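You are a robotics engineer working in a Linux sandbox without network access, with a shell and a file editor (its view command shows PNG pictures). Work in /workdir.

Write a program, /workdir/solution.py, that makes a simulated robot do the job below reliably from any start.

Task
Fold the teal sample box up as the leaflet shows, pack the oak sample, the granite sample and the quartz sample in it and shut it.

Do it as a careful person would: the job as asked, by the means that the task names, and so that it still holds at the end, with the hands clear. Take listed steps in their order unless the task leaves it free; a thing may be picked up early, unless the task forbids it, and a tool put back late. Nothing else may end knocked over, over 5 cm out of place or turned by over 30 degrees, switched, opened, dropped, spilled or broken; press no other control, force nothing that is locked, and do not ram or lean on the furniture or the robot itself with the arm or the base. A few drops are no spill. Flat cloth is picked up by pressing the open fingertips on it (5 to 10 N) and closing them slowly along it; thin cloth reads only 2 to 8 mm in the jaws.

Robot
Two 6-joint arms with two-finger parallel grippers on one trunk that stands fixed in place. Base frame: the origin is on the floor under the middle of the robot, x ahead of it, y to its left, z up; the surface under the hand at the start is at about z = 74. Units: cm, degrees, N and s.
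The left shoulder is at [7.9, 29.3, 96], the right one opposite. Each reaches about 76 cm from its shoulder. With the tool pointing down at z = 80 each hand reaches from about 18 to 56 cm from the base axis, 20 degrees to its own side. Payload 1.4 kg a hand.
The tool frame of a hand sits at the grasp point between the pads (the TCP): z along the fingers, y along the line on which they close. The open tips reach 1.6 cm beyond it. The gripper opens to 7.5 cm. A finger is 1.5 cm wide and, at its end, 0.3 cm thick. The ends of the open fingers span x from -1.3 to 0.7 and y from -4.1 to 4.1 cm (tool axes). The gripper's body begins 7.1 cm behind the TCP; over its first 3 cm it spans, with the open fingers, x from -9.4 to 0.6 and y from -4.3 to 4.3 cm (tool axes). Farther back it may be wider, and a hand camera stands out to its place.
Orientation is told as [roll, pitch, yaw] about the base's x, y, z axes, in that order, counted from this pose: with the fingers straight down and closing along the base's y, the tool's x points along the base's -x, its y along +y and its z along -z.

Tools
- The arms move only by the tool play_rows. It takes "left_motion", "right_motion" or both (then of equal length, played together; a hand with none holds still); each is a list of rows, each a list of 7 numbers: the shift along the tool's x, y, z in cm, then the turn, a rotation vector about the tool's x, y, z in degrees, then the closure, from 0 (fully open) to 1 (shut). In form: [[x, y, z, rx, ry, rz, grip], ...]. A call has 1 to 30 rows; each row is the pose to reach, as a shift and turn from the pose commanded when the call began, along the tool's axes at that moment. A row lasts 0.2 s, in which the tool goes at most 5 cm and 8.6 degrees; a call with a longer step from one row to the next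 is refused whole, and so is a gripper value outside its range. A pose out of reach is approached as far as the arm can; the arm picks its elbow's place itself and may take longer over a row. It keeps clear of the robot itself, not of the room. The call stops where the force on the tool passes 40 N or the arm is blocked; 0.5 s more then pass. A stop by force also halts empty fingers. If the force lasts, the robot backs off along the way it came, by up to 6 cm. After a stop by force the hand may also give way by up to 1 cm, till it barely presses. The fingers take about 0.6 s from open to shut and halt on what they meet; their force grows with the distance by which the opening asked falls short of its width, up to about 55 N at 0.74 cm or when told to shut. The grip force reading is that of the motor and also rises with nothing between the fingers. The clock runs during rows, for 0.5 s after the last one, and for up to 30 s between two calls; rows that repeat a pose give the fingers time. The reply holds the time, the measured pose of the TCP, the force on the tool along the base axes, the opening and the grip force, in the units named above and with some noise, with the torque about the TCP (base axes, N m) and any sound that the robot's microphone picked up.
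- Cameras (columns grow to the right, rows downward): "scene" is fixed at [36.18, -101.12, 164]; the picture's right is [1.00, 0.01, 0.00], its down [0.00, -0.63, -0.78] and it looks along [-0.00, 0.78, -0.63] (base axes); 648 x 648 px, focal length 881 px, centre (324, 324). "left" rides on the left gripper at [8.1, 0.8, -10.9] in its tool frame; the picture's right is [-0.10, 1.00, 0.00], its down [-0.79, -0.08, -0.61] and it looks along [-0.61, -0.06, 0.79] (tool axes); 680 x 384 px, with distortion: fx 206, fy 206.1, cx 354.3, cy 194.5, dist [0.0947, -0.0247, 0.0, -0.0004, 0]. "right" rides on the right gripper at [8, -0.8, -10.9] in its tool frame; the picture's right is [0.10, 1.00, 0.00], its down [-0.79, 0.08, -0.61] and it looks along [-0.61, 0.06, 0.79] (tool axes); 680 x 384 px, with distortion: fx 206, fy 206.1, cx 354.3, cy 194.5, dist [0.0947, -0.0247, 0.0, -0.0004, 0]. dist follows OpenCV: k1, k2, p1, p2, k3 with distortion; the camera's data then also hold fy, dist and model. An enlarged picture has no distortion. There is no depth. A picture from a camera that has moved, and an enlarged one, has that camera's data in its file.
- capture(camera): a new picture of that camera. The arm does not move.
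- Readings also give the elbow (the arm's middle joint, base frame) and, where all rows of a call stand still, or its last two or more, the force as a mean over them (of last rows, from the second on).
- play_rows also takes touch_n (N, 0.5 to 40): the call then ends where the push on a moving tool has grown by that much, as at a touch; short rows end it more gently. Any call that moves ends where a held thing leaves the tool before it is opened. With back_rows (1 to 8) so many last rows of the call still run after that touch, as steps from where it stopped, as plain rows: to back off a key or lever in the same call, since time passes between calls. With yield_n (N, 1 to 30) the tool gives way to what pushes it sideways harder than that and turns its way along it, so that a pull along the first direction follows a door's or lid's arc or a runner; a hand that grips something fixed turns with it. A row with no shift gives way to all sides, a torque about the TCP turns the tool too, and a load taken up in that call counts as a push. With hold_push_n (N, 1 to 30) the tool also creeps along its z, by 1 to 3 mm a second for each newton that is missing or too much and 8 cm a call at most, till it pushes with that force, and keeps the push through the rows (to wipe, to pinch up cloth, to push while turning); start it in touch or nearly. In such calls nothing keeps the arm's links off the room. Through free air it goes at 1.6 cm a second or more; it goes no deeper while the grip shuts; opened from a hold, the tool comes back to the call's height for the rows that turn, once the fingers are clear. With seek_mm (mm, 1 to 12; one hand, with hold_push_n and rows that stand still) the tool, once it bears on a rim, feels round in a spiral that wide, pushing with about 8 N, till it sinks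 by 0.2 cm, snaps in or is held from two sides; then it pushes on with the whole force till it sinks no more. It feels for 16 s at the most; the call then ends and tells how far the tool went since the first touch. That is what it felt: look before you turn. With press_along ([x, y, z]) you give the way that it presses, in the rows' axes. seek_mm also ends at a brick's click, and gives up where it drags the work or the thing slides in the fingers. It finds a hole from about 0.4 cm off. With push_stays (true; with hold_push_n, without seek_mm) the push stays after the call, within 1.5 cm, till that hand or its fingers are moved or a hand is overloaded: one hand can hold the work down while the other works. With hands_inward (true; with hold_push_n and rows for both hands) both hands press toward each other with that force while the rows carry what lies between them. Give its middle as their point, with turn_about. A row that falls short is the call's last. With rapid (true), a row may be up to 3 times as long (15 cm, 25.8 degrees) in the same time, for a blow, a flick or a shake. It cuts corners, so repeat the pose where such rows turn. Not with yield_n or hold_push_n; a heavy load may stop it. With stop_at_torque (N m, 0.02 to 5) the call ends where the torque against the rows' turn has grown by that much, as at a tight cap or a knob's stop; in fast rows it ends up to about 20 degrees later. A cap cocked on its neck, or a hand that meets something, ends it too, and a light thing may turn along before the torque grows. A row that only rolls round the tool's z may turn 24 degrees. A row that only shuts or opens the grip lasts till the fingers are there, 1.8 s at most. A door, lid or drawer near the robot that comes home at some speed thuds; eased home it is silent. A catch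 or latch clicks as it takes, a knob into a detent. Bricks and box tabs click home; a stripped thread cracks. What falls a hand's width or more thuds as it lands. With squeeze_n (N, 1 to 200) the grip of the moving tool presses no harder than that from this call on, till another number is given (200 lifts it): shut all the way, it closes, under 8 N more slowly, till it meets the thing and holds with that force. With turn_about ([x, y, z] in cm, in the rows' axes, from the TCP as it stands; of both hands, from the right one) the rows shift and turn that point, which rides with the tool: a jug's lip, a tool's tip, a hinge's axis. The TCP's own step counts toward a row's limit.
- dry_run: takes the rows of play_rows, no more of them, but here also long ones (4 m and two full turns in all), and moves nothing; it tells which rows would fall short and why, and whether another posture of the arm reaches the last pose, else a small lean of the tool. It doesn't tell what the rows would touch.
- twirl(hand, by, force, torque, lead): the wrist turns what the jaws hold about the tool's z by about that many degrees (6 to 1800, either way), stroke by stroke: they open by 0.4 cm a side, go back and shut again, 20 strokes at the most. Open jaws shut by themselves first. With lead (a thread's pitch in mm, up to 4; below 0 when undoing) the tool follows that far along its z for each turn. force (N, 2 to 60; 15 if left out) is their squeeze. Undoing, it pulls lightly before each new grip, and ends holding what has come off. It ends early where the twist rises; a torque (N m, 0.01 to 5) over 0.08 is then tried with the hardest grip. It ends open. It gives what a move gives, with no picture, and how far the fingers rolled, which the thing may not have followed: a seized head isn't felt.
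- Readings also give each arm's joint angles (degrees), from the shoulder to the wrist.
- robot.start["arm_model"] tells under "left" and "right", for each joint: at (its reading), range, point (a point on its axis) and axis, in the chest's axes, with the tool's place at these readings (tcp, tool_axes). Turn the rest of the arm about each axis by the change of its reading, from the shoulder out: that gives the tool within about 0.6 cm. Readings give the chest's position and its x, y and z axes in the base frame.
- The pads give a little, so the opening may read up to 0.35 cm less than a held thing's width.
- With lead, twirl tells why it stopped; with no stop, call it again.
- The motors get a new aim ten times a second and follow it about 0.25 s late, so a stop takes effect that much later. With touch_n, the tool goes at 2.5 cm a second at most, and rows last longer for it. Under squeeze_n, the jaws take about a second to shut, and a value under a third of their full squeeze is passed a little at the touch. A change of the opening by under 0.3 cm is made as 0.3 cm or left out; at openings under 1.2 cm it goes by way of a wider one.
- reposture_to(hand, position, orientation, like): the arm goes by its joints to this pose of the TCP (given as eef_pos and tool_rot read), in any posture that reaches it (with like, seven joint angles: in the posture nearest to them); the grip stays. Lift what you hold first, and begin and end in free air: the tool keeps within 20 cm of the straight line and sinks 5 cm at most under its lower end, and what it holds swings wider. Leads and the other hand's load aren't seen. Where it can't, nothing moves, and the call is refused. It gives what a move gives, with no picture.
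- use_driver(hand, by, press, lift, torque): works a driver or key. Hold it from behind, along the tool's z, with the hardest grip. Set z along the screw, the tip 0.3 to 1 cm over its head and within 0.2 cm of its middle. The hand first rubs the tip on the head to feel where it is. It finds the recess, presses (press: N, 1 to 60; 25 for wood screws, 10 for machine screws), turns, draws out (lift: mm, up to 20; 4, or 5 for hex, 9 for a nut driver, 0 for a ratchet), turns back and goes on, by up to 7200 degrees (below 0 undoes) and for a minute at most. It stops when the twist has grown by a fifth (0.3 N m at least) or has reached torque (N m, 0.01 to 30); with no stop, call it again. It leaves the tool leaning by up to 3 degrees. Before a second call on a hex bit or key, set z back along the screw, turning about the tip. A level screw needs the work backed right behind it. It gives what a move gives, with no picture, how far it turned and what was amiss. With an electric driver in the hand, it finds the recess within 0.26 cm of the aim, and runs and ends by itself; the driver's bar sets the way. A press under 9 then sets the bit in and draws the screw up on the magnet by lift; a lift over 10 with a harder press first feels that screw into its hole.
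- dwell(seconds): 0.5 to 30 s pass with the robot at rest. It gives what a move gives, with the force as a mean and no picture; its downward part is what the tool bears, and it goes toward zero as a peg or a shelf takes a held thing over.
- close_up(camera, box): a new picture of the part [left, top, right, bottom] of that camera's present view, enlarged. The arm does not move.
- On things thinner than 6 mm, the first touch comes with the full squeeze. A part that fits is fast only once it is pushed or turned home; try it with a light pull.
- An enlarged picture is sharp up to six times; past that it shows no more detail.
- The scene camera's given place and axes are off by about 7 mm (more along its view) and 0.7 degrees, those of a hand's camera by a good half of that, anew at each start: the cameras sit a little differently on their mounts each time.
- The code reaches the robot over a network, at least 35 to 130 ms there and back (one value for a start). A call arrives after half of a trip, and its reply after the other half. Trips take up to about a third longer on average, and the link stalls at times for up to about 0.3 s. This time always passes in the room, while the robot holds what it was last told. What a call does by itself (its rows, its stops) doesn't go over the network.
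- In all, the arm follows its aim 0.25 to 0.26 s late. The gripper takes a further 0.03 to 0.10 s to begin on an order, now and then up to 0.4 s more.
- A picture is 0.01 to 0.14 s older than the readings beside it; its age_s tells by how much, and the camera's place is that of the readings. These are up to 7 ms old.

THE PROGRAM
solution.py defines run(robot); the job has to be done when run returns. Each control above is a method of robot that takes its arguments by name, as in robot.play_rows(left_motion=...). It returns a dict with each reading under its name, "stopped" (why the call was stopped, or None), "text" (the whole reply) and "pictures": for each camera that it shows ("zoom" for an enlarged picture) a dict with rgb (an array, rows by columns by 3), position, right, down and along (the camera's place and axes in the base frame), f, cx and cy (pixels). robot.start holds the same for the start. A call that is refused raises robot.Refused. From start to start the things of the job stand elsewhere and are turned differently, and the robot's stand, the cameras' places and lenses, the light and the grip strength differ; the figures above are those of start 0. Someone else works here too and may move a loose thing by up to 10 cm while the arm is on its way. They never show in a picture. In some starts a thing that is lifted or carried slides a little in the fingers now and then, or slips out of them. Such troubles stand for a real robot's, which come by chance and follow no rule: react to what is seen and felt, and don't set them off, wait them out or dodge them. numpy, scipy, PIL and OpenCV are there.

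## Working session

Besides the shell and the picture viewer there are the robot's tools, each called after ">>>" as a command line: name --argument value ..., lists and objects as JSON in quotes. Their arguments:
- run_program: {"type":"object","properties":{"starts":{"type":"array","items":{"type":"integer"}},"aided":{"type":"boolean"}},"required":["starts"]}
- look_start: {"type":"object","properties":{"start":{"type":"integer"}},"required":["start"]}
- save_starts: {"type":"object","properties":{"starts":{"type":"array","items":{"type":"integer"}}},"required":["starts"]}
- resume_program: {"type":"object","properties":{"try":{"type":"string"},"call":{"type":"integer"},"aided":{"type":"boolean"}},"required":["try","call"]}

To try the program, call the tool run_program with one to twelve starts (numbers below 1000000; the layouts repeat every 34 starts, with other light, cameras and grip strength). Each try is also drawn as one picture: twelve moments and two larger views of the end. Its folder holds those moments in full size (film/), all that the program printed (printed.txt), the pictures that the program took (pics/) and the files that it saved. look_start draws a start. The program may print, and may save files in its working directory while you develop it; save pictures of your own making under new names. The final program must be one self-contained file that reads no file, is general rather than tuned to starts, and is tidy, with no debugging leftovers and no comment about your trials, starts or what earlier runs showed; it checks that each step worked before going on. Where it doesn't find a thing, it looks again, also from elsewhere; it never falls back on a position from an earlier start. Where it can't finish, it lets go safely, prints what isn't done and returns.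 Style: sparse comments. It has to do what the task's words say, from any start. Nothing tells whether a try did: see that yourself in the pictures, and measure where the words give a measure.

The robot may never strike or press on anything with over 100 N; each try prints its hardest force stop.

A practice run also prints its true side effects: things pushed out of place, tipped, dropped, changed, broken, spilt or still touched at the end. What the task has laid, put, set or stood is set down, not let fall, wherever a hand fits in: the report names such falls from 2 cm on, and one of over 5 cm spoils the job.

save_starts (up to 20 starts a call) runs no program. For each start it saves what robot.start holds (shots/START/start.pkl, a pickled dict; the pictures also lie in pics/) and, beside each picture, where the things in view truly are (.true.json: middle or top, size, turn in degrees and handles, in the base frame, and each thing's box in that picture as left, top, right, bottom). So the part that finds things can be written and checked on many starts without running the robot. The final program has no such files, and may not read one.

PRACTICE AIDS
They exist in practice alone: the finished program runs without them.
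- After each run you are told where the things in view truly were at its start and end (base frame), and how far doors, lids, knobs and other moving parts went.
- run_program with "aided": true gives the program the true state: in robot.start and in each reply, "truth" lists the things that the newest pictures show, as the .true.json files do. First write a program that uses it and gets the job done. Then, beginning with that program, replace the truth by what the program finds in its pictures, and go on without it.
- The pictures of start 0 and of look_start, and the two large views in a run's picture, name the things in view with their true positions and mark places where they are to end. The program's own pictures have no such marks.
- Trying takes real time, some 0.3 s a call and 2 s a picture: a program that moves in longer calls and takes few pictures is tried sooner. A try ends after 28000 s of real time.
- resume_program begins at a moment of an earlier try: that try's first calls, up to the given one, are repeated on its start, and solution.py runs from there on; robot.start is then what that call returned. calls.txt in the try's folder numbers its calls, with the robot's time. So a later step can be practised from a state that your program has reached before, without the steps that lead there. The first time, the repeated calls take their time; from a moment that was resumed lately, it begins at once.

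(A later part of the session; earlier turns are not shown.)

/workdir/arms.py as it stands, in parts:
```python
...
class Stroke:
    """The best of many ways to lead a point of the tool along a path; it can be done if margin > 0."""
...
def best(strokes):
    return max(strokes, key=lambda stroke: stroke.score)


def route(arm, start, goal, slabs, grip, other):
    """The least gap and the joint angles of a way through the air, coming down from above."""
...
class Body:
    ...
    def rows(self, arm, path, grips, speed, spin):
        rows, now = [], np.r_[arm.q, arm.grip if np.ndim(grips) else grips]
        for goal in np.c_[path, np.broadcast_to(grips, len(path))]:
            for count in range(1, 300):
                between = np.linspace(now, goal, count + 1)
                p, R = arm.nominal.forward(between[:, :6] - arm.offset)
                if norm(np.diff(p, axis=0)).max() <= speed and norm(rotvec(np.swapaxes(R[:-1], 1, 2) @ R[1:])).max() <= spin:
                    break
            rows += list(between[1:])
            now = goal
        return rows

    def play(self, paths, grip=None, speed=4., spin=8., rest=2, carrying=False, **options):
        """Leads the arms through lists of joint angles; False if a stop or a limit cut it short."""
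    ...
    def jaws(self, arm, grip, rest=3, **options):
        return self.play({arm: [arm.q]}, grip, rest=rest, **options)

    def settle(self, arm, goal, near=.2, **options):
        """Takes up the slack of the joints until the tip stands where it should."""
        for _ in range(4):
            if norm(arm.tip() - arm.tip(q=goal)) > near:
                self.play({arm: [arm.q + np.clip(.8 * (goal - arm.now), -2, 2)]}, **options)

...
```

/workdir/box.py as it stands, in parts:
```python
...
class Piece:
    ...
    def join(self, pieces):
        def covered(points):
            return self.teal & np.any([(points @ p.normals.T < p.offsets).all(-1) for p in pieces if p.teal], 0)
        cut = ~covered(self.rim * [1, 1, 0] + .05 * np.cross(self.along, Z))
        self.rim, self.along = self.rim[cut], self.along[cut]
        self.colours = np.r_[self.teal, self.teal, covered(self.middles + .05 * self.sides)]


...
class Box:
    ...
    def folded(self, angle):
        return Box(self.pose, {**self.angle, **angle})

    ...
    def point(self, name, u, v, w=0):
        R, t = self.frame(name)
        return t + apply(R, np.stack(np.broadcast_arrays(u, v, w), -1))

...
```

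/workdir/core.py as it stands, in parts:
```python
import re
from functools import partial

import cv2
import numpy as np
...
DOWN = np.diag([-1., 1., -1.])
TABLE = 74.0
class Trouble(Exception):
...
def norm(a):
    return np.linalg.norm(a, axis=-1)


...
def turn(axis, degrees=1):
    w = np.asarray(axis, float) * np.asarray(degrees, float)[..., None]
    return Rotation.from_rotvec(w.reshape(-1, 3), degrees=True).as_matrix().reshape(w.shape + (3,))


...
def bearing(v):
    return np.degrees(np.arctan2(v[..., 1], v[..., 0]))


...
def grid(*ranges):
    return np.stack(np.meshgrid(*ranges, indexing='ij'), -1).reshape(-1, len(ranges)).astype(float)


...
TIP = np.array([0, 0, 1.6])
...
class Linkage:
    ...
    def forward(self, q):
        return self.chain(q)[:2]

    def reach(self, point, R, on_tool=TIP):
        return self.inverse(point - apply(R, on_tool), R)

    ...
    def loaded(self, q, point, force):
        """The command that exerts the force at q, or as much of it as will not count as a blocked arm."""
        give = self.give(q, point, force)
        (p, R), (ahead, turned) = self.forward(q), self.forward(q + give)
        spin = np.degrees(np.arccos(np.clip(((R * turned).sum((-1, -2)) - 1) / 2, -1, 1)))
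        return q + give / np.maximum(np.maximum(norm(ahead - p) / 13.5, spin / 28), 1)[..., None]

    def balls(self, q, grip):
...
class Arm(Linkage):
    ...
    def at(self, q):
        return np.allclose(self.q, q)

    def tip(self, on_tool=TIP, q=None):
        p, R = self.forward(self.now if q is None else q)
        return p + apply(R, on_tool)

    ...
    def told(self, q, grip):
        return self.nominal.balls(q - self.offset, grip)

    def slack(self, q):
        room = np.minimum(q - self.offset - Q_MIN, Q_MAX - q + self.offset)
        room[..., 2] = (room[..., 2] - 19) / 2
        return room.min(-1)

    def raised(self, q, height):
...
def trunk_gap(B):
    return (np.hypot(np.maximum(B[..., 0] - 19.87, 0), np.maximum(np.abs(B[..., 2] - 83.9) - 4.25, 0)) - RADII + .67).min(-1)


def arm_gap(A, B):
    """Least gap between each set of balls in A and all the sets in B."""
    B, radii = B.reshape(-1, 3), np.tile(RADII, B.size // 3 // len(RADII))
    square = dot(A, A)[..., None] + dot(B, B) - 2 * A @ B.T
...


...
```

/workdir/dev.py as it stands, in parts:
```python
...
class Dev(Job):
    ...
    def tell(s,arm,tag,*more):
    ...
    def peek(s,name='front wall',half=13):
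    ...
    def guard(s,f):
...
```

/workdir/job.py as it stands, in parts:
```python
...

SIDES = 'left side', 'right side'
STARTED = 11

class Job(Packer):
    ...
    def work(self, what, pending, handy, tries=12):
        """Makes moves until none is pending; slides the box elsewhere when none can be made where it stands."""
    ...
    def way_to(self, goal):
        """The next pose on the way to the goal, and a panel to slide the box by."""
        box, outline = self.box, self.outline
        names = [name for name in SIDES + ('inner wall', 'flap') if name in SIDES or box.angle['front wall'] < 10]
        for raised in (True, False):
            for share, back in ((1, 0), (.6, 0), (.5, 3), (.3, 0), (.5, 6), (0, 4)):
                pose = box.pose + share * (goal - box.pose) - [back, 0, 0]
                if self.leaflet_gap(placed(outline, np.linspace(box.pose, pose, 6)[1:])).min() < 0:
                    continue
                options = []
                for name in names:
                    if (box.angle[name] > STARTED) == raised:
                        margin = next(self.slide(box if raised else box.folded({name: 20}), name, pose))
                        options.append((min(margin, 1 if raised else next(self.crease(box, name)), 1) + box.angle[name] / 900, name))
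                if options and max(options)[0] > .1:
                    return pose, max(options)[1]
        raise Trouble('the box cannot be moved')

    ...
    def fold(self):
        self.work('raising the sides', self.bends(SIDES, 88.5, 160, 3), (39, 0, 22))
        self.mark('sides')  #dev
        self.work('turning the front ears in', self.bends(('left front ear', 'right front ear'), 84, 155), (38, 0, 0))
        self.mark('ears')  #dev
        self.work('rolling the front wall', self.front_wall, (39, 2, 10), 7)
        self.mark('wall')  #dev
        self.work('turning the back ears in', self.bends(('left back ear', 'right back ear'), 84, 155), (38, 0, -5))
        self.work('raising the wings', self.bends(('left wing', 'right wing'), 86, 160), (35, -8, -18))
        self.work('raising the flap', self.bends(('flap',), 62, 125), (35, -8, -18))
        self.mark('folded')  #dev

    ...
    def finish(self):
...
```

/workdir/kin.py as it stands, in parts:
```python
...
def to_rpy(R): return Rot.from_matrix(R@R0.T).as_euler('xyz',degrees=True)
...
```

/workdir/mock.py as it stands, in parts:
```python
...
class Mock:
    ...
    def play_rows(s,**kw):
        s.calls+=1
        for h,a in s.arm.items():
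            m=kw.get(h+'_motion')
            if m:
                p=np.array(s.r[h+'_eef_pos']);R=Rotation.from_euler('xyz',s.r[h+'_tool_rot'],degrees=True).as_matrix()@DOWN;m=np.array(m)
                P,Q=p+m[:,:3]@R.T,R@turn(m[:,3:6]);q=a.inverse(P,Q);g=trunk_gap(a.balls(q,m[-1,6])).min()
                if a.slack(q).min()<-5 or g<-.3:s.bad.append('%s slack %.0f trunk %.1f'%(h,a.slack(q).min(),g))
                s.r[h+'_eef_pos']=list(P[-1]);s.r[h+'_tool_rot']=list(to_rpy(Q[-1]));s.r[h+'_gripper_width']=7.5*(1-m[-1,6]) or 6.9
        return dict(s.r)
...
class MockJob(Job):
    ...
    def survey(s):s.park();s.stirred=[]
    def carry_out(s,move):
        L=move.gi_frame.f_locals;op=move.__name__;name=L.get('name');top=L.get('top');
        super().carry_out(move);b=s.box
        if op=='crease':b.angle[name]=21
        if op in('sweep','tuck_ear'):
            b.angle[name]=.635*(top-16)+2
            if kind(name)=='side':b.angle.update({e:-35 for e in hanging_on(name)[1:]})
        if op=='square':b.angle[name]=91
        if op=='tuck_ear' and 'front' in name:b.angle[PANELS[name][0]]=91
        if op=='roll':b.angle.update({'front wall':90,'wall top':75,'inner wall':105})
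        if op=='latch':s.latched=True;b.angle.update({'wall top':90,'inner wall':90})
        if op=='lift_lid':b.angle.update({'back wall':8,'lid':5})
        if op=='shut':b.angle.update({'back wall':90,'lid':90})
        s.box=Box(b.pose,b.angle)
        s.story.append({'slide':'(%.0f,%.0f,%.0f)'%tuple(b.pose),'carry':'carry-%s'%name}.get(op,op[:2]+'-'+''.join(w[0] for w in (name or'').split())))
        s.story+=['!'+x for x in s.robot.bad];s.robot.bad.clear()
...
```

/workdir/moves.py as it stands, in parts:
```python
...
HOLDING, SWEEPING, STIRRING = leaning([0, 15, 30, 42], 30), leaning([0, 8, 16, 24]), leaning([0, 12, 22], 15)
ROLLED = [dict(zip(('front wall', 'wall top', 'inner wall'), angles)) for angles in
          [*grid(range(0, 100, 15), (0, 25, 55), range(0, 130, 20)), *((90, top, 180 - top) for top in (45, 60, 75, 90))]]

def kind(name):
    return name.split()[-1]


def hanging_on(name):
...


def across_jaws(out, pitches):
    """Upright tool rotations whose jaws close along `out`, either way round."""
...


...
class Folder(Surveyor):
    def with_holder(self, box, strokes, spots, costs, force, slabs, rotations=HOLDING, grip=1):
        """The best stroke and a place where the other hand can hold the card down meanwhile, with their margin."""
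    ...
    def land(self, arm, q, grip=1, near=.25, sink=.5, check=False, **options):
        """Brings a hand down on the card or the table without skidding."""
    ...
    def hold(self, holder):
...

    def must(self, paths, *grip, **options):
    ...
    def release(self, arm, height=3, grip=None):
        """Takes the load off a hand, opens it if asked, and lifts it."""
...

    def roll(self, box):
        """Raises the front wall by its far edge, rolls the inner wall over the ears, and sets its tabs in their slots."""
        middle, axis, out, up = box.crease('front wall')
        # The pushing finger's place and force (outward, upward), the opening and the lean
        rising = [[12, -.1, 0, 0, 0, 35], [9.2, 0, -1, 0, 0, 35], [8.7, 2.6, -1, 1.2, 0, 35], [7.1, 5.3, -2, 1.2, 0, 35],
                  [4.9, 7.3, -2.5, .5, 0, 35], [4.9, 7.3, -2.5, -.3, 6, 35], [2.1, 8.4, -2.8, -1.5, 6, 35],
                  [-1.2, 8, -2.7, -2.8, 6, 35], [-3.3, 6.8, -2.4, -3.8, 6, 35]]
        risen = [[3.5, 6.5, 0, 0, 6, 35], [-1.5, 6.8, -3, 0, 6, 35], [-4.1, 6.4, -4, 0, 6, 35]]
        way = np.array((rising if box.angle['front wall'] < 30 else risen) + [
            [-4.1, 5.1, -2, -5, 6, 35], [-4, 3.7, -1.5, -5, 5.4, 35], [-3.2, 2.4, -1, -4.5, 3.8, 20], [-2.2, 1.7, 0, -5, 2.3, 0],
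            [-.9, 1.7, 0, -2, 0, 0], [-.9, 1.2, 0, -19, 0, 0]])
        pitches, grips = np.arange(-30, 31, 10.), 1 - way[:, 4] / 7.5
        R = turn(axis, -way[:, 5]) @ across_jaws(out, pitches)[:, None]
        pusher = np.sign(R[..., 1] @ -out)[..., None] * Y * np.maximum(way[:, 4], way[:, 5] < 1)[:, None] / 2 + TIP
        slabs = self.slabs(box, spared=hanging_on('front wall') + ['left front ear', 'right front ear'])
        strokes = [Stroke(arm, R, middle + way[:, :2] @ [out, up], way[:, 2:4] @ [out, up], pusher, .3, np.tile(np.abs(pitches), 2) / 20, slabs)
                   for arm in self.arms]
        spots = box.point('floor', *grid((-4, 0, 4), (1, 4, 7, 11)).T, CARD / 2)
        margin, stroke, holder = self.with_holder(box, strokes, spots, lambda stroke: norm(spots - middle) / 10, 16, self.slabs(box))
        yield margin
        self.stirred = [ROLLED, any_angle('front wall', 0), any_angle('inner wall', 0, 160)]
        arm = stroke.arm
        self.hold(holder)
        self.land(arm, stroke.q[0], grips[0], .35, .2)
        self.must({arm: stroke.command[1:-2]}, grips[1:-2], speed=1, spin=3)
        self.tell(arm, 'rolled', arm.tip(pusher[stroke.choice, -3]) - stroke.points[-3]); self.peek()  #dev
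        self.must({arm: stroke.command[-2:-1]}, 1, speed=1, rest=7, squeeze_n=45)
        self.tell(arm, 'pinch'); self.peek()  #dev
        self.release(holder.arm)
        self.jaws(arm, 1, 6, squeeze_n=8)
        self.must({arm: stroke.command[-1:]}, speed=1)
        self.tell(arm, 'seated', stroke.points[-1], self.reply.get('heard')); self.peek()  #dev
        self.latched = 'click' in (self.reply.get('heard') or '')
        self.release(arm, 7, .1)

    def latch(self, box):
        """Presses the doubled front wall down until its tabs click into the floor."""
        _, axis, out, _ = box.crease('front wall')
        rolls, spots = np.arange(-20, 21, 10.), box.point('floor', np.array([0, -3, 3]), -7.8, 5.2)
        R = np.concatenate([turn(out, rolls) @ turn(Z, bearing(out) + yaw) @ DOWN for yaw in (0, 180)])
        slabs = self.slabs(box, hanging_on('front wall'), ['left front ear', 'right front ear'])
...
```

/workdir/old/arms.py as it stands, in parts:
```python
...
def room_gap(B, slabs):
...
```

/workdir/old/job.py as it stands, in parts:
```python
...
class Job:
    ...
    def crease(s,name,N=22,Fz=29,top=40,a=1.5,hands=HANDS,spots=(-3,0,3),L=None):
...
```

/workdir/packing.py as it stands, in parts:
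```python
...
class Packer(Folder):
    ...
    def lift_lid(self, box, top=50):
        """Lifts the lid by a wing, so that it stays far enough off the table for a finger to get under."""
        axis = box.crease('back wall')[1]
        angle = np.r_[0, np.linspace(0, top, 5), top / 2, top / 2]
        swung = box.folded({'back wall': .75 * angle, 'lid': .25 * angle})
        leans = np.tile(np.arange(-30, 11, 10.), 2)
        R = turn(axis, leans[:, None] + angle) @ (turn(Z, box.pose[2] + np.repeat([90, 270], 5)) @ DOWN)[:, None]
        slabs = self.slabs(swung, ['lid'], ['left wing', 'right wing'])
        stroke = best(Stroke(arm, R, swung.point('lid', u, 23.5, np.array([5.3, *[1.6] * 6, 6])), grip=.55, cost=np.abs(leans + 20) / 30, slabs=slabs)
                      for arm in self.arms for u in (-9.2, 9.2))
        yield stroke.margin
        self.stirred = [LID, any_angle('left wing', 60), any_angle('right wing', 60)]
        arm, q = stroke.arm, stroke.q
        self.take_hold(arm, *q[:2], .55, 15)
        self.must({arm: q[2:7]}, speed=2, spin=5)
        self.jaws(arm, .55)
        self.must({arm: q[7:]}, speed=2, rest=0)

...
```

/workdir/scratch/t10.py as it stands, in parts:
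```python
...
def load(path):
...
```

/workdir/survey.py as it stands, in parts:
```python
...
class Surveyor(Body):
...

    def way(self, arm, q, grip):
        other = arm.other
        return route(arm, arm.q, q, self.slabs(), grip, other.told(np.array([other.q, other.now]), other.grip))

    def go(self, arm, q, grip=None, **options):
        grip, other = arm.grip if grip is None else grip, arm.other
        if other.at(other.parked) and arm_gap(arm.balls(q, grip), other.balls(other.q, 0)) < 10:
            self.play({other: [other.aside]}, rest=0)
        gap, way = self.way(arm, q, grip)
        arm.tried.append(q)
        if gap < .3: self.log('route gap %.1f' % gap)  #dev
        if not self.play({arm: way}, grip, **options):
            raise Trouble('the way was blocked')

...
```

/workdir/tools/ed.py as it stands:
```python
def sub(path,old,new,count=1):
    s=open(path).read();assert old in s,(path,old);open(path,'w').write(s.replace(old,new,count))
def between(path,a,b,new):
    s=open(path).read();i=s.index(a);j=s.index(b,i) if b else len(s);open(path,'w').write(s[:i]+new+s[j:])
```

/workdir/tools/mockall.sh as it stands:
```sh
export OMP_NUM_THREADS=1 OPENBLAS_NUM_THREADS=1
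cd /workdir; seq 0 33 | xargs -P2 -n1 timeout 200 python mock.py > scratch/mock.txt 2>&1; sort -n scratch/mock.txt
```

```bash
cd /workdir
grep -n "def seat" -A22 old/job.py | cut -c1-220
cat > scratch/feas_roll.py <<'E'
import sys;sys.path.insert(0,'/workdir')
from mock import *
W=pickle.load(open('/workdir/scratch/worlds.pkl','rb'))[2];j=MockJob(Mock(2));j.t=time.time();j.story=[]
j.leaflet=np.array([90,0,0.]);j.edge=20;j.loose={}
rising = [[12, -.1, 0, 0, 0, 35], [9.2, 0, -1, 0, 0, 35], [8.7, 2.6, -1, 1.2, 0, 35], [7.1, 5.3, -2, 1.2, 0, 35],
                  [4.9, 7.3, -2.5, .5, 0, 35], [4.9, 7.3, -2.5, -.3, 6, 35], [2.1, 8.4, -2.8, -1.5, 6, 35],
                  [-1.2, 8, -2.7, -2.8, 6, 35], [-3.3, 6.8, -2.4, -3.8, 6, 35]]
way = np.array(rising+[[-4.1, 5.1, -2, -5, 6, 35], [-4, 3.7, -1.5, -5, 5.4, 35], [-3.2, 2.4, -1, -4.5, 3.8, 20], [-2.2, 1.7, 0, -5, 2.3, 0],[-.9, 1.7, 0, -2, 0, 0]])
def rolls(box,spots,P):
    middle, axis, out, up = box.crease('front wall')
    slabs = j.slabs(box, spared=hanging_on('front wall') + ['left front ear', 'right front ear'])
    for p in P:
        R = turn(axis, -way[:, 5]) @ across_jaws(out, np.array([p]))[:, None]
        pusher = np.sign(R[..., 1] @ -out)[..., None] * Y * np.maximum(way[:, 4], way[:, 5] < 1)[:, None] / 2 + TIP
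        for arm in j.arms:
            for u in spots:
                s=Stroke(arm, R, middle +axis*u+ way[:, :2] @ [out, up], way[:, 2:4] @ [out, up], pusher, .3, 0, slabs)
                if s.margin>0:yield s
def plain(box):return max([s.margin for s in rolls(box,(-4,0,4),range(-30,31,10))],default=-1)
def two(box):
    middle, axis, out, up = box.crease('front wall');m=-1
    shut=box.folded({'front wall':90,'wall top':70,'inner wall':110})
    R=np.concatenate([turn(out,np.arange(-36,37,12.))@turn(axis,t)@turn(Z,bearing(out)+yaw)@DOWN for yaw in(-25,0,25,155,180,205) for t in(-15,0,15)])
    slabs = j.slabs(shut, hanging_on('front wall'), ['left front ear', 'right front ear'])
    for s in sorted(rolls(box,(-4,0,4),range(-30,31,15)),key=lambda s:-s.margin):
        if s.margin<m or m>1:break
        av=(s.arm.balls(s.q[-1:],.87),s.arm.told(s.q[-1:],.87))
        for u in(-8.3,8.3):
            h=Stroke(s.arm.other,R,[middle+axis*u-out*.5+Z*5.2],-Z*28,slabs=slabs,avoid=av)
            m=max(m,min(h.margin,s.margin))
    return m
def palm(box):
    middle, axis, out, up = box.crease('front wall');m=-1
    for s in rolls(box,(-3.5,3.5),range(-30,31,10)):
        R=across_jaws(out,np.array([0.]));R=R[np.argmax(R[:,:,1]@s.R[-1][:,1])]
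        if (s.points[-1]-middle)@R[:,0]<0:continue
        R=R@turn(Y,29)
        if R[2,0]<0:R=R@turn(Y,-58)
        h=Stroke(s.arm,R[None],[s.points[-1]],-Z*25)
        m=max(m,min(h.margin,s.margin))
    return m
ang={'left side':90,'right side':90,**{n:90 if 'front' in n else -40 for n in HINGES if 'ear' in n},'inner wall':20}
ch=lambda m:'#' if m>1 else '+' if m>.3 else '.'
print('plain | two | palm; yaw -45..90')
for x in(34,38,42,46):
    for y in(-8,0,8):
        row=[[],[],[]]
        for yaw in range(-45,91,15):
            b=j.box=Box([x,y,yaw],ang)
            for r,m in zip(row,(plain(b),two(b),palm(b))):r.append(ch(m))
        print(x,'%3d'%y,' '.join(''.join(r) for r in row),flush=True)
E
time python scratch/feas_roll.py
```

```text
138:    def seat(s):
139-        A=s.arms;h=s.pinching;g=OTHER[h];H,e,n,m=s.box.crease('front wall');nu=np.degrees(np.arctan2(n[1],n[0]));on=[-1.8,0,.3]
140-        O=np.array([(side,yaw,roll,pitch) for side in(0,180) for yaw in(-30,-15,0,15,30) for roll in(-20,-10,0,10,20) for pitch in(25,35)],float)
141-        R=turn(n,O[:,2])@turn(Z,nu+180+O[:,0]+O[:,1])@DOWN@turn(Y,O[:,3]);C=abs(O[:,1])/40+abs(O[:,2])/20+O[:,0]/300
142-        av=(balls(h,A.measured(h),.9),balls(h,A.q[h],.9));pl=[]
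143-        for u in(-7.5,-5.5,5.5,7.5):
144-            P=s.box.point('floor',u,-7.7,5.5);f=Stroke(g,R,[P,P+Z*2],[[0,0,-32],[0,0,0]],on,cost=C,avoid=av);pl.append((f.score,f,P))
145-        _,f,P=max(pl,key=lambda p:p[0]);print('seat',P,to_rpy(f.R[0]),f.margin)
146-        A.play({g:[A.measured(g)]},rest=0);s.go(g,f.q[1]);tell(A,g,'edge %s'%A.tip(g,on))
147-        for F in(8,16,24,30,35):
148-            A.play({g:[loaded(g,f.q[0],P,-Z*F)]},speed=1.2);tell(A,g,'edge %s'%A.tip(g,on));s.robot.sync(s.box,11,H)
149-            if F==16:A.jaws(h,1-1.3/7.5,3);tell(A,h)
150-        s.robot.save('d5',s)
151-        A.play({g:[f.q[1]]});s.robot.sync(s.box,11,H)
152-        A.play({h:[A.measured(h)]});A.jaws(h,.1);A.play({h:[A.raised(h,A.q[h],7)]},rest=0);s.robot.sync(s.box)
153-    def nudge(s,force=4):
154-        A=s.arms;plans=[];R0=leaning([0,10,20])
155-        for names in(('left side','right side'),('right side','left side')):
156-            for v in(-4,0,4):
157-                fs=[]
158-                for h,name in zip(HANDS,names):
159-                    H,e,n,m=s.box.crease(name);P=H+m*3.8+s.box.frame('floor')[0][:,1]*v;R=R0[R0[:,:,0]@n<.25]
160-                    fs.append(Stroke(h,R,[P+n*2.8,P+n*.5],[0*n,-n*force],cost=tilt_of(R)/20,slabs=s.slabs([name]),avoid=fs[0].swept if fs else None))
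plain | two | palm; yaw -45..90
34  -8 .++#####.. .++++.+#.. ..+++###..
34   0 .++#####.. .+++####.. ..+++.....
34   8 .++#####.. .+++####.. ..++......
38  -8 .+#####... +++++..... .++##.....
38   0 .+#####... .+++###... ..+#......
38   8 .+#####... .++####... ..+.......
42  -8 +######... +++++..... .+#+......
42   0 ++#####... ++++#..... .+#.......
42   8 +######... +++####... ++........
46  -8 +#####.... +++++..... .+........
46   0 +#####.... +++++..... .+........
46   8 ######.... #+++++.... +.........
real	0m7.588s
user	0m7.653s
sys	0m0.051s
```

```bash
cd /workdir && python - <<'E'
import sys;sys.path.insert(0,'tools')
from ed import *
between('moves.py','    def roll(',None,'''    def roll(self, box):
        """Raises the front wall by its far edge, rolls the inner wall over the ears, and pinches it while the other hand presses it home."""
        middle, axis, out, up = box.crease('front wall')
        way = np.array((RISING if box.angle['front wall'] < 30 else RISEN) + ROLLING)
        slabs, strokes = self.slabs(box, spared=hanging_on('front wall') + FRONT_EARS), []
        for arm, s, pitch in product(self.arms, (0, -3.5, 3.5), np.arange(-30, 31, 15.)):
            R = turn(axis, -way[:, 5]) @ across_jaws(out, [pitch])[:, None]
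            pusher = TIP + Y * (np.sign(R[..., 1] @ -out) * way[:, 4] / 2)[..., None]
            stroke = Stroke(arm, R, middle + axis * s + way[:, :2] @ [out, up], way[:, 2:4] @ [out, up], pusher, .3, abs(pitch) / 30 + abs(s) / 12, slabs)
            if stroke.margin > -.5:
                stroke.presser = self.presser(box, arm.other, (-8.3, 8.3), [balls[-1:] for balls in stroke.swept])
                stroke.score, stroke.margin = stroke.score + stroke.presser.score, min(stroke.margin, stroke.presser.margin)
                strokes.append(stroke)
        spots = box.point('floor', *grid((-4, 0, 4), (1, 4, 7, 11)).T, CARD / 2)
        margin, stroke, holder = self.with_holder(box, strokes, spots, lambda stroke: norm(spots - middle) / 20, 16, self.slabs(box))
        yield margin
        self.stirred = [ROLLED]
        arm, grips, first = stroke.arm, 1 - way[:, 4] / 7.5, len(way) - len(ROLLING)
        self.hold(holder)
        self.land(arm, stroke.q[0], grips[0], .35, .2)
        self.must({arm: stroke.command[1:first]}, grips[1:first], speed=1, spin=3)
        self.tell(arm, 'risen', arm.tip() - arm.tip(q=stroke.q[first - 1])); self.peek()  #dev
        for i in range(first, len(way) - 1):
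            self.must({arm: [arm.q + stroke.command[i] - stroke.command[i - 1]]}, grips[i:i + 1], speed=1, spin=3)
            self.settle(arm, stroke.q[i], .7)
            self.tell(arm, 'rolling', arm.tip() - arm.tip(q=stroke.q[i])); self.peek()  #dev
        self.must({arm: [arm.now + stroke.q[-1] - stroke.q[-2]]}, 1, speed=1, rest=7, squeeze_n=45)
        self.tell(arm, 'pinch'); self.peek()  #dev
        if not .7 < arm.width < 1.15:
            raise Trouble('the inner wall did not come down')
        self.release(holder.arm)
        self.jaws(arm, 1, 6, squeeze_n=6)
        self.box = box.folded(ROLLED[-1])
        self.press_home(stroke.presser, out * ((arm.tip() - stroke.points[-1]) @ out))
        self.release(arm, 7, .3)

    def presser(self, box, arm, spots, avoid=None):
        """A way to press on top of the doubled front wall, with the fingertips' length across it."""
        middle, axis, out, _ = box.crease('front wall')
        roll, pitch, yaw = grid(range(-36, 37, 12), (-15, 0, 15), (-25, 0, 25, 155, 180, 205)).T
        R = turn(out, roll) @ turn(axis, pitch) @ turn(Z, bearing(out) + yaw) @ DOWN
        slabs = self.slabs(box.folded(ROLLED[-1]), hanging_on('front wall') + list(SIDES), FRONT_EARS)
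        return best(Stroke(arm, R, [middle + axis * s - out * .5 + 5.3 * Z], -28 * Z, cost=(roll / 40) ** 2 + (pitch / 20) ** 2, slabs=slabs, avoid=avoid)
                    for s in spots)

    def press_home(self, stroke, shift=0):
        """Presses the front wall down until its tabs click into the floor."""
        arm, spot = stroke.arm, stroke.points[0] + shift
        q = arm.reach(spot, stroke.R[0])
        self.land(arm, arm.raised(q, .3), near=.12)
        self.tell(arm, 'landed', spot)  #dev
        for force in (12, 19, 25, 31):
            self.must({arm: [arm.loaded(q, spot, -Z * force)]}, speed=1)
            self.tell(arm, 'latch', spot, self.reply.get('heard')); self.peek()  #dev
            self.latched |= 'click' in (self.reply.get('heard') or '')
            if self.latched or arm.tip()[2] < spot[2] - 2:
                break
        self.release(arm)

    def latch(self, box):
        stroke = best(self.presser(box, arm, (0, -3, 3)) for arm in self.arms)
        yield stroke.margin
        self.stirred = [ROLLED]
        self.press_home(stroke)
''')
between('moves.py',"ROLLED = [","def kind(",'''SIDES, FRONT_EARS, BACK_EARS, WINGS = ([f'left {part}', f'right {part}'] for part in ('side', 'front ear', 'back ear', 'wing'))
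ROLLED = [dict(zip(('front wall', 'wall top', 'inner wall'), angles)) for angles in
          [*grid((0, 15, 30, 42, 52, 60), (0, 35), range(20, 130, 15)), (90, 75, 105), (90, 90, 90)]]
# Rolling the front wall: the pushing fingertip's place and force (outward, upward), the opening and the lean
RISING = [[12, -.1, 0, 0, 0, 35], [9.2, 0, -1, 0, 0, 35], [8.7, 2.6, -1, 1.2, 0, 35], [7.1, 5.3, -2, 1.2, 0, 35],
          [4.9, 7.3, -2.5, .5, 0, 35], [4.9, 7.3, -2.5, -.3, 6, 35], [2.1, 8.4, -2.8, -1.5, 6, 35],
          [-1.2, 8, -2.7, -2.8, 6, 35], [-3, 6.6, -2.4, -3.8, 6, 35]]
RISEN = [[3.5, 6.5, 0, 0, 6, 35], [-1, 6.6, -2, 0, 5, 35], [-3.4, 6.2, -5, 0, 4.8, 35]]
ROLLING = [[-3.4, 5, -4, -5, 4.8, 35], [-3.4, 3.6, -3, -5, 4.5, 28], [-3, 2.2, -1, -4.5, 3.6, 12], [-2.1, 1.6, 0, -4, 2.6, 0],
           [-.32, 1.6, 0, 0, 0, 0]]


''')
sub('moves.py',"hanging_on('front wall') + list(SIDES)","hanging_on('front wall') + SIDES")
sub('core.py',"from functools import partial\n","from functools import partial\nfrom itertools import product\n")
sub('job.py',"SIDES = 'left side', 'right side'\n","")
sub('job.py',"SIDES + ('inner wall', 'flap')","SIDES + ['inner wall', 'flap']")
sub('job.py',"('left front ear', 'right front ear')","FRONT_EARS")
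sub('job.py',"('left back ear', 'right back ear')","BACK_EARS")
sub('job.py',"('left wing', 'right wing')","WINGS")
sub('job.py',"('flap',), 62","['flap'], 62")
sub('packing.py',"['left wing', 'right wing']","WINGS")
sub('mock.py',"if op=='roll':b.angle.update({'front wall':90,'wall top':75,'inner wall':105})","if op=='roll':s.latched=True;b.angle.update({'front wall':90,'wall top':90,'inner wall':90})")
sub('mock.py',"7.5*(1-m[-1,6]) or 6.9","7.5*(1-m[-1,6]) or (.9 if kw.get('squeeze_n')==45 else 6.9)")
sub('job.py',"(39, 2, 10), 7)","(39, 2, 10), 6)")
E
python mock.py 25 13 2>&1 | cut -c1-360 | tail -40
cat > solution.py <<'E'
import sys;sys.path.insert(0,'/workdir')
from dev import *
def run(robot):
    j=Dev(robot,'/workdir/runs/069_start25/c246.pkl')
    def f():
        j.work('rolling the front wall', j.front_wall, (39, 2, 10), 2)
        j.finish()
    j.guard(f)
E
```

```text
25 ok 6s cr-rs cr-ls sw-rs sw-ls tu-rfe carry-oak (38,0,180) tu-lfe cr-iw route gap -1.7  ro- tu-rbe tu-lbe cr-lw cr-rw sw-lw sw-rw cr-f sw-f carry-oak carry-granite carry-quartz li- sh-
13 ok 7s cr-ls cr-rs sw-rs sw-ls tu-rfe (38,0,0) tu-lfe cr-iw route gap -1.7  ro- tu-lbe tu-rbe cr-rw cr-lw sw-rw sw-lw cr-f sw-f carry-oak carry-granite carry-quartz li- sh-
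```

```bash
cd /workdir && cat > scratch/dbg.py <<'E'
import sys;sys.path.insert(0,'/workdir')
from mock import *
import arms as A,survey
old=survey.Surveyor.go
def go(s,arm,q,grip=None,**o):
    g=arm.grip if grip is None else grip
    gap,way=s.way(arm,q,g)
    if gap<.3:
        other=arm.other;Q=np.concatenate([np.linspace(a,b,14) for a,b in zip(way,way[1:])]);told=arm.told(Q,g)
        print(len(way),'trunk',trunk_gap(told)[::3],'\nroom',room_gap(arm.balls(Q,g),s.slabs())[::3],'\narm',arm_gap(told,other.told(np.array([other.q,other.now]),other.grip))[::3])
        print(arm.name,[ (arm.tip(q=w),to_rpy(arm.forward(w)[1])) for w in way],other.tip(),to_rpy(other.forward(other.q)[1]))
    old(s,arm,q,grip,**o)
survey.Surveyor.go=go
play(int(sys.argv[1]))
E
python scratch/dbg.py 25 | cut -c1-700
```

```text
3 trunk [5.3 6.3 6.2 5.5 4.1 3.  3.  3.  3.  3. ] 
room [2.7 4.  4.4 3.1 2.  1.9 1.9 1.9 1.9 1.9] 
arm [ 6.3  3.3 -0.1 -1.2 -0.2  0.8  0.8  0.8  0.8  0.8]
right [(array([32.3, -5.7, 79.4]), array([ -1.5,  -6.1, 148.6])), (array([29.7,  8.3, 81.3]), array([-24.7,  13.7,  83.8])), (array([29.7,  8.3, 81.3]), array([-24.7,  13.7,  83.8]))] [41.6  8.5 75.6] [0.2 0.5 0.7]
3 trunk [14.2 17.7 20.6 18.   8.   4.1  3.9  3.9  3.9  3.9] 
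room [22.5 20.5 11.9  9.3  6.8  5.6  4.9  4.3  3.6  3. ] 
arm [50.  40.1 28.7 14.7  2.7 -0.4 -0.4 -0.2 -0.1  0.1]
left [(array([31. , 30. , 96.4]), array([ 0.,  0., -0.])), (array([ 32. , -19. ,  79.5]), array([  13.1,   -7.4, -150.9])), (array([ 32. , -19. ,  75.8]), array([  13.1,   -7.4, -150.9]))] [ 31.  -30.   96.4] [0. 0. 0.]
25 ok 7s cr-rs cr-ls sw-rs sw-ls tu-rfe carry-oak (38,0,180) tu-lfe cr-iw route gap -1.7  ro- tu-rbe tu-lbe cr-lw cr-rw sw-lw sw-rw cr-f sw-f carry-oak carry-granite carry-quartz li- sh-
```

```bash
cd /workdir && python - <<'E'
import sys;sys.path.insert(0,'tools')
from ed import *
between('arms.py','def route(','class Body','''def route(arm, start, goal, slabs, grip, other):
    """The least gap and the joint angles of a way through the air, coming down from above."""
    found, out = (-np.inf, None), np.array([12 * arm.side, 0, 0, 0, 0, 0])
    enough = min(arm_gap(arm.told(np.array([start, goal]), grip), other).min() - .8, 1)
    for clear in (7, 12, 20):
        a, b = (arm.raised(q, max(TABLE + clear - arm.forward(q)[0][2], 0)) for q in (start, goal))
        for via in ([], [a + out, b + out], [np.r_[arm.parked[:3], b[3:]]], [arm.parked], [a + out, arm.parked, b + out]):
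            way = [a, *via, b]
            q = np.concatenate([np.linspace(*pair, 14) for pair in zip(way, way[1:])])
            told = arm.told(np.r_[q, np.linspace(b, goal, 4)], grip)
            gap = min(trunk_gap(told[:-4]).min() + 1, room_gap(arm.balls(q, grip), slabs).min(), arm_gap(told, other).min()) - .5
            found = max(found, (gap, way + [goal]), key=lambda f: f[0])
            if gap > enough:
                return found
    return found


''')
E
python mock.py 25 13 2>&1 | cut -c1-360 | tail -40
```

```text
25 ok 7s cr-rs cr-ls sw-rs sw-ls tu-rfe carry-oak (38,0,180) tu-lfe cr-iw route gap -1.7  ro- tu-rbe tu-lbe cr-lw cr-rw sw-lw sw-rw cr-f sw-f carry-oak carry-granite carry-quartz li- sh-
13 ok 8s cr-ls cr-rs sw-rs sw-ls tu-rfe (38,0,0) tu-lfe cr-iw route gap -1.7  ro- tu-lbe tu-rbe cr-rw cr-lw sw-rw sw-lw cr-f sw-f carry-oak carry-granite carry-quartz li- sh-
```

```bash
cd /workdir && cat > scratch/dbg.py <<'E'
import sys;sys.path.insert(0,'/workdir')
from mock import *
import arms as A,survey
old=survey.Surveyor.go
def go(s,arm,q,grip=None,**o):
    g=arm.grip if grip is None else grip
    gap,way=s.way(arm,q,g)
    if gap<.3 and not arm.other.at(arm.other.parked):
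        other=arm.other;O=other.told(np.array([other.q,other.now]),other.grip);out=np.array([12*arm.side,0,0,0,0,0])
        print(arm.name,[ (arm.tip(q=w),to_rpy(arm.forward(w)[1])) for w in way],other.tip(),to_rpy(other.forward(other.q)[1]))
        for clear in(7,12,20):
          a,b=(arm.raised(x,max(TABLE+clear-arm.forward(x)[0][2],0)) for x in(arm.q,q))
          for via in ([], [a + out, b + out], [np.r_[arm.parked[:3], b[3:]]], [arm.parked], [a + out, arm.parked, b + out]):
            way=[a,*via,b,q];Q=np.concatenate([np.linspace(a,b,14) for a,b in zip(way,way[1:])]);told=arm.told(Q,g)
            print(clear,len(via),'trunk %.1f room %.1f'%(trunk_gap(told).min(),room_gap(arm.balls(Q,g),s.slabs()).min()),arm_gap(told,O)[::3])
    old(s,arm,q,grip,**o)
survey.Surveyor.go=go
play(int(sys.argv[1]))
E
python scratch/dbg.py 25 | cut -c1-400
```

```text
right [(array([32.3, -5.7, 79.4]), array([ -1.5,  -6.1, 148.6])), (array([29.7,  8.3, 81.3]), array([-24.7,  13.7,  83.8])), (array([29.7,  8.3, 81.3]), array([-24.7,  13.7,  83.8]))] [41.6  8.5 75.6] [0.2 0.5 0.7]
7 0 trunk 3.0 room 1.9 [ 6.3  3.3 -0.1 -1.2 -0.2  0.8  0.8  0.8  0.8  0.8]
7 2 trunk 3.0 room 1.9 [ 6.3  6.1  6.3  6.8  7.7  5.9  0.3 -2.1 -2.9 -3.8 -3.1 -2.3 -1.2 -0.1  0.8  0.8  0.8  0.8  0.8]
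7 1 trunk 3.0 room 1.9 [ 6.3  7.6 13.8 21.6 29.6 28.6 15.8  1.7 -3.1  0.8  0.8  0.8  0.8  0.8]
7 1 trunk 3.0 room 1.9 [ 6.3  7.6 13.8 21.6 28.1 27.4 15.8  1.7 -3.1  0.8  0.8  0.8  0.8  0.8]
7 3 trunk 3.0 room 1.9 [ 6.3  6.1  6.3  6.8  7.7  9.  13.7 19.7 24.9 30.7 24.9 14.3  1.1 -3.4 -3.8 -3.  -1.8 -0.9  0.3  0.8  0.8  0.8  0.8  0.8]
12 0 trunk 3.0 room 1.9 [ 6.1  1.1 -1.4 -2.9 -2.9 -2.1 -1.4 -0.7  0.   0.8]
12 2 trunk 3.0 room 1.9 [ 6.1  5.9  6.1  6.6  7.5  5.7 -0.1 -3.5 -2.9 -5.8 -5.9 -4.5 -4.1 -2.7 -2.3 -1.6 -0.9 -0.2  0.5]
12 1 trunk 3.0 room 1.9 [ 6.1  8.7 15.  22.3 29.7 28.6 16.3  2.9 -4.5 -2.3 -1.8 -1.2 -0.4  0.3]
12 1 trunk 3.0 room 1.9 [ 6.1  8.6 14.8 22.  28.2 27.4 16.3  2.9 -4.6 -2.3 -1.8 -1.2 -0.4  0.3]
12 3 trunk 3.0 room 1.9 [ 6.1  5.9  6.1  6.6  7.5  9.3 14.6 20.5 25.1 30.7 25.  14.8  2.2 -4.9 -5.8 -5.6 -4.5 -3.7 -2.5 -2.1 -1.4 -0.7  0.   0.8]
20 0 trunk 3.0 room 1.9 [ 7.7  2.5 -2.1 -3.1 -3.4 -3.7 -3.3 -2.3 -0.9  0.8]
20 2 trunk 3.0 room 1.9 [ 7.7  8.4  9.   9.4 10.2  8.8  4.3 -0.4 -4.5 -3.3 -3.3 -4.3 -3.9 -4.2 -3.7 -3.5 -2.7 -1.4  0.2]
20 1 trunk 3.0 room 1.9 [ 7.7 11.5 16.9 23.3 29.9 28.7 17.1  5.2 -4.4 -3.7 -3.7 -3.  -1.8 -0.3]
20 1 trunk 3.0 room 1.9 [ 7.7 11.4 16.8 22.4 28.3 27.5 17.   5.1 -4.6 -3.7 -3.7 -3.  -1.8 -0.3]
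20 3 trunk 3.0 room 1.9 [ 7.7  8.4  9.   9.4 10.2 11.9 16.7 20.9 25.5 30.7 25.2 15.7  4.5 -4.3 -3.3 -3.7 -4.3 -4.1 -4.  -3.7 -3.3 -2.3 -0.9  0.8]
25 ok 7s cr-rs cr-ls sw-rs sw-ls tu-rfe carry-oak (38,0,180) tu-lfe cr-iw route gap -1.7  ro- tu-rbe tu-lbe cr-lw cr-rw sw-lw sw-rw cr-f sw-f carry-oak carry-granite carry-quartz li- sh-
```

```bash
cd /workdir && python - <<'E'
import sys;sys.path.insert(0,'tools')
from ed import *
between('arms.py','def route(','class Body','''def route(arm, start, goal, slabs, grip, other, effort=0):
    """The least gap and the joint angles of a way through the air, coming down from above."""
    def gaps(ways):
        q = ways[:, :-1, None] + np.diff(ways, axis=1)[:, :, None] * np.linspace(0, 1, 10)[:, None]
        told = arm.told(q, grip)
        room = np.minimum(trunk_gap(told) + 1, room_gap(arm.balls(q, grip), slabs))[:, :-1]
        return np.minimum(np.minimum(room, arm.slack(q)[:, :-1] + 7).min((1, 2)), arm_gap(told, other).min((1, 2))) - .5
    found, rng = (-np.inf, None), np.random.default_rng(0)
    enough = min(arm_gap(arm.told(np.array([start, goal]), grip), other).min() - .8, 1)
    for clear in (7, 12, 20):
        a, b = (arm.raised(q, max(TABLE + clear - arm.forward(q)[0][2], 0)) for q in (start, goal))
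        for via in (np.linspace(a, b, 4)[1:3], [np.r_[arm.parked[:3], b[3:]]] * 2, [arm.parked] * 2):
            way = np.array([a, *via, b, goal])
            found = max(found, (gaps(way[None])[0], way), key=lambda f: f[0])
            if found[0] > enough:
                return found
    for _ in range(effort):
        ways = found[1] + rng.normal(size=(30, 5, 6)) * np.outer([0, 1, 1, 0, 0], [3, 3, 5, 7, 7, 15])
        found = max(found, *zip(gaps(ways), ways), key=lambda f: f[0])
        if found[0] > min(enough, .4):
            break
    return found


''')
sub('survey.py',"    def way(self, arm, q, grip):","    def way(self, arm, q, grip, effort=0):")
sub('survey.py',"other.now]), other.grip))","other.now]), other.grip), effort)")
sub('survey.py',"gap, way = self.way(arm, q, grip)","gap, way = self.way(arm, q, grip, 10)")
sub('survey.py',"if gap < .3: self.log","if gap < 0: self.log")
sub('arms.py',"""        for goal in np.c_[path, np.broadcast_to(grips, len(path))]:
""","""        for goal in np.c_[path, np.broadcast_to(grips, len(path))]:
            if rows and np.allclose(goal, now):
                continue
""")
E
time sh tools/mockall.sh | cut -c1-330
```

```text
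0 ok 7s cr-rs cr-ls sw-rs sw-ls tu-rfe tu-lfe cr-iw ro- tu-rbe tu-lbe cr-rw sw-rw carry-oak (35,-8,-10) cr-lw sw-lw cr-f sw-f carry-oak carry-granite carry-quartz li- sh-
1 ok 7s cr-rs cr-ls sw-rs sw-ls tu-lfe carry-oak (38,0,0) tu-rfe cr-iw ro- tu-lbe tu-rbe cr-rw sw-rw (35,-8,-18) cr-lw sw-lw cr-f sw-f carry-oak carry-granite carry-quartz li- sh-
2 ok 8s cr-rs sw-rs carry-quartz (39,0,22) cr-ls sw-ls tu-rfe carry-granite (38,0,0) tu-lfe cr-iw ro- tu-lbe tu-rbe cr-rw sw-rw (35,-8,-18) cr-lw sw-lw cr-f sw-f carry-oak carry-granite carry-quartz li- sh-
3 ok 29s cr-rs cr-ls sw-rs sw-ls tu-rfe !right slack 2 trunk -0.6 !right slack 2 trunk -0.6 carry-granite (38,0,180) tu-lfe cr-iw route gap -0.0  ro- tu-lbe (41,0,162) tu-rbe cr-lw sw-lw (35,5,206) cr-rw sw-rw cr-f sw-f carry-oak carry-granite carry-quartz li- sh-
4 ok 7s cr-ls sw-ls cr-rs sw-rs tu-lfe !left slack 13 trunk -0.6 !left slack 13 trunk -0.6 carry-oak (38,0,0) tu-rfe cr-iw ro- tu-lbe tu-rbe cr-rw sw-rw (35,-8,-18) cr-lw sw-lw cr-f sw-f carry-oak carry-granite carry-quartz li- sh-
5 ok 7s cr-ls cr-rs sw-rs sw-ls tu-rfe tu-lfe cr-iw ro- tu-lbe (36,0,-5) tu-rbe cr-rw sw-rw cr-lw sw-lw cr-f sw-f carry-oak carry-granite carry-quartz li- sh-
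6 ok 6s cr-rs sw-rs cr-ls sw-ls tu-rfe (38,0,180) tu-lfe cr-iw route gap -0.0  ro- tu-rbe tu-lbe cr-lw sw-lw (35,8,198) cr-rw sw-rw cr-f sw-f carry-oak carry-granite carry-quartz li- sh-
7 ok 11s cr-ls sw-ls cr-rs (39,0,22) sw-rs tu-rfe (41,0,0) tu-lfe cr-iw ro- tu-rbe tu-lbe cr-rw sw-rw (35,-8,-26) cr-lw sw-lw cr-f sw-f carry-oak carry-granite carry-quartz li- sh-
8 ok 10s cr-rs cr-ls sw-rs sw-ls tu-rfe (38,0,0) tu-lfe cr-iw ro- tu-lbe tu-rbe cr-rw cr-lw sw-rw sw-lw cr-f sw-f carry-oak carry-granite carry-quartz li- sh-
9 ok 9s cr-ls cr-rs sw-ls (39,0,22) sw-rs tu-rfe (38,0,0) tu-lfe cr-iw ro- tu-lbe tu-rbe cr-rw cr-lw sw-rw sw-lw cr-f sw-f carry-oak carry-granite carry-quartz li- sh-
10 FAILED no place was found to work on the box 14s cr-iw (39,0,158) cr-ls sw-ls (40,0,150) cr-rs sw-rs (38,0,180) tu-lfe (41,0,180) tu-rfe route gap -0.4  ro- tu-lbe tu-rbe cr-lw sw-lw (35,8,206) cr-rw sw-rw cr-f sw-f
11 ok 9s cr-ls cr-rs sw-rs carry-granite (39,0,-202) sw-ls tu-lfe carry-quartz (38,0,-180) tu-rfe cr-iw route gap -0.0  ro- tu-rbe tu-lbe cr-lw cr-rw sw-lw sw-rw cr-f sw-f carry-oak carry-granite carry-quartz li- sh-
12 ok 11s cr-ls cr-rs sw-rs sw-ls tu-rfe carry-granite (38,0,0) tu-lfe cr-iw route gap -5.4  route gap -0.3  ro- tu-lbe tu-rbe cr-rw sw-rw (35,-8,-18) cr-lw sw-lw cr-f sw-f carry-oak carry-granite carry-quartz li- sh-
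13 ok 8s cr-ls cr-rs sw-rs sw-ls tu-rfe (38,0,0) tu-lfe cr-iw ro- tu-lbe tu-rbe cr-rw cr-lw sw-rw sw-lw cr-f sw-f carry-oak carry-granite carry-quartz li- sh-
14 ok 8s cr-rs sw-rs cr-ls sw-ls tu-rfe tu-lfe !left slack 9 trunk -2.1 !left slack 9 trunk -2.1 !left slack 9 trunk -1.0 cr-iw carry-oak (39,2,10) ro- tu-rbe tu-lbe cr-lw cr-rw sw-rw sw-lw cr-f sw-f carry-oak carry-granite carry-quartz li- sh-
15 ok 10s cr-ls sw-ls cr-rs (39,0,22) sw-rs tu-rfe (38,0,0) tu-lfe cr-iw (38,2,10) ro- tu-lbe tu-rbe cr-rw sw-rw (35,-8,-18) cr-lw sw-lw cr-f sw-f carry-oak carry-granite carry-quartz li- sh-
16 ok 11s cr-rs cr-ls sw-rs sw-ls tu-rfe (38,0,0) tu-lfe cr-iw ro- tu-lbe tu-rbe cr-lw sw-lw cr-rw (34,-8,-3) sw-rw cr-f sw-f carry-oak carry-granite carry-quartz li- sh-
17 ok 19s cr-ls sw-ls (33,0,166) cr-rs sw-rs tu-rfe (34,3,172) tu-lfe cr-iw (34,-5,162) ro- tu-rbe (34,0,162) tu-lbe cr-lw sw-lw (34,8,183) cr-rw sw-rw !right slack 8 trunk -0.3 cr-f sw-f carry-oak carry-granite carry-quartz li- sh-
18 FAILED no place was found to work on the box 36s carry-granite cr-iw (39,0,22) cr-rs sw-rs (40,0,37) cr-ls sw-ls (38,0,0) tu-rfe (41,0,-8) tu-lfe ro- tu-rbe (40,0,18) tu-lbe cr-rw sw-rw (34,-8,-26) cr-lw sw-lw cr-f sw-f
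19 ok 8s cr-rs sw-rs carry-granite carry-quartz (39,0,158) cr-ls sw-ls tu-lfe (38,0,180) tu-rfe cr-iw route gap -0.0  ro- tu-rbe tu-lbe cr-lw sw-lw (35,8,198) cr-rw sw-rw cr-f sw-f carry-oak carry-granite carry-quartz li- sh-
20 FAILED no place was found to work on the box 32s cr-rs sw-rs cr-ls sw-ls tu-lfe carry-oak (38,0,0) tu-rfe cr-iw ro- tu-rbe (42,0,25) tu-lbe cr-rw sw-rw (35,-11,-33) cr-lw sw-lw cr-f sw-f carry-oak carry-granite
21 ok 10s cr-ls cr-rs sw-rs sw-ls tu-lfe tu-rfe cr-iw carry-oak (39,2,10) ro- tu-rbe tu-lbe cr-rw sw-rw (35,-8,-18) cr-lw sw-lw cr-f sw-f carry-oak carry-granite carry-quartz li- sh-
22 ok 9s cr-rs sw-rs cr-ls sw-ls tu-rfe carry-oak (38,0,0) tu-lfe cr-iw ro- tu-lbe tu-rbe cr-rw cr-lw sw-rw sw-lw cr-f sw-f carry-oak carry-granite carry-quartz li- sh-
23 ok 44s cr-rs cr-f (39,0,22) sw-rs (40,0,37) cr-ls sw-ls (38,0,0) tu-rfe carry-oak (41,0,-15) tu-lfe cr-iw ro- tu-rbe (41,0,10) tu-lbe cr-rw sw-rw (35,-11,-26) cr-lw sw-lw sw-f carry-oak carry-granite carry-quartz li- sh-
24 ok 10s cr-rs cr-ls sw-ls sw-rs tu-rfe carry-granite (38,0,-180) tu-lfe cr-iw route gap -0.0  ro- tu-rbe tu-lbe cr-lw cr-rw sw-lw sw-rw cr-f sw-f carry-oak carry-granite carry-quartz li- sh-
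25 ok 8s cr-rs cr-ls sw-rs sw-ls tu-rfe carry-oak (38,0,180) tu-lfe cr-iw route gap -0.0  ro- tu-rbe tu-lbe cr-lw cr-rw sw-lw sw-rw cr-f sw-f carry-oak carry-granite carry-quartz li- sh-
26 ok 18s cr-ls sw-ls cr-rs sw-rs tu-lfe tu-rfe cr-iw ro- tu-lbe carry-granite (38,0,-175) tu-rbe cr-lw cr-rw sw-lw sw-rw cr-f sw-f carry-oak carry-granite carry-quartz li- sh-
27 ok 38s carry-oak cr-f (39,0,22) cr-rs sw-rs (40,0,37) cr-ls sw-ls (38,0,0) tu-rfe (41,0,-8) tu-lfe cr-iw ro- tu-rbe (40,0,18) tu-lbe cr-rw sw-rw (34,-8,-26) cr-lw sw-lw sw-f carry-oak carry-granite carry-quartz li- sh-
28 ok 10s cr-ls sw-ls carry-granite carry-quartz (39,0,158) cr-rs sw-rs tu-lfe (38,0,180) tu-rfe cr-iw route gap -0.0  ro- tu-rbe tu-lbe cr-lw cr-rw sw-lw sw-rw cr-f sw-f carry-oak carry-granite carry-quartz li- sh-
29 ok 7s cr-ls sw-ls cr-rs sw-rs tu-lfe (38,0,0) tu-rfe cr-iw ro- tu-lbe tu-rbe cr-rw sw-rw (35,-8,-18) cr-lw sw-lw cr-f sw-f carry-oak carry-granite carry-quartz li- sh-
30 FAILED no place was found to work on the box 11s cr-ls sw-ls cr-rs carry-granite (39,0,22) sw-rs tu-rfe (41,0,0) tu-lfe cr-iw ro- tu-rbe tu-lbe cr-rw sw-rw (35,-8,-26) cr-lw sw-lw cr-f sw-f carry-oak carry-granite
31 ok 7s cr-rs cr-ls sw-rs sw-ls tu-rfe tu-lfe cr-iw ro- tu-lbe tu-rbe cr-lw sw-lw cr-rw (34,-8,-10) sw-rw cr-f sw-f carry-oak carry-granite carry-quartz li- sh-
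32 ok 8s cr-rs sw-rs (39,0,158) cr-ls sw-ls tu-lfe carry-quartz (38,0,180) tu-rfe cr-iw route gap -0.0  ro- tu-rbe tu-lbe cr-lw sw-lw (35,8,198) cr-rw sw-rw cr-f sw-f carry-oak carry-granite carry-quartz li- sh-
33 ok 18s cr-ls cr-rs sw-rs sw-ls tu-rfe tu-lfe cr-iw ro- tu-rbe carry-oak (38,0,-5) tu-lbe cr-rw cr-lw sw-rw sw-lw cr-f sw-f carry-oak carry-granite carry-quartz li- sh-
real	4m4.255s
user	7m28.451s
sys	0m22.790s
```

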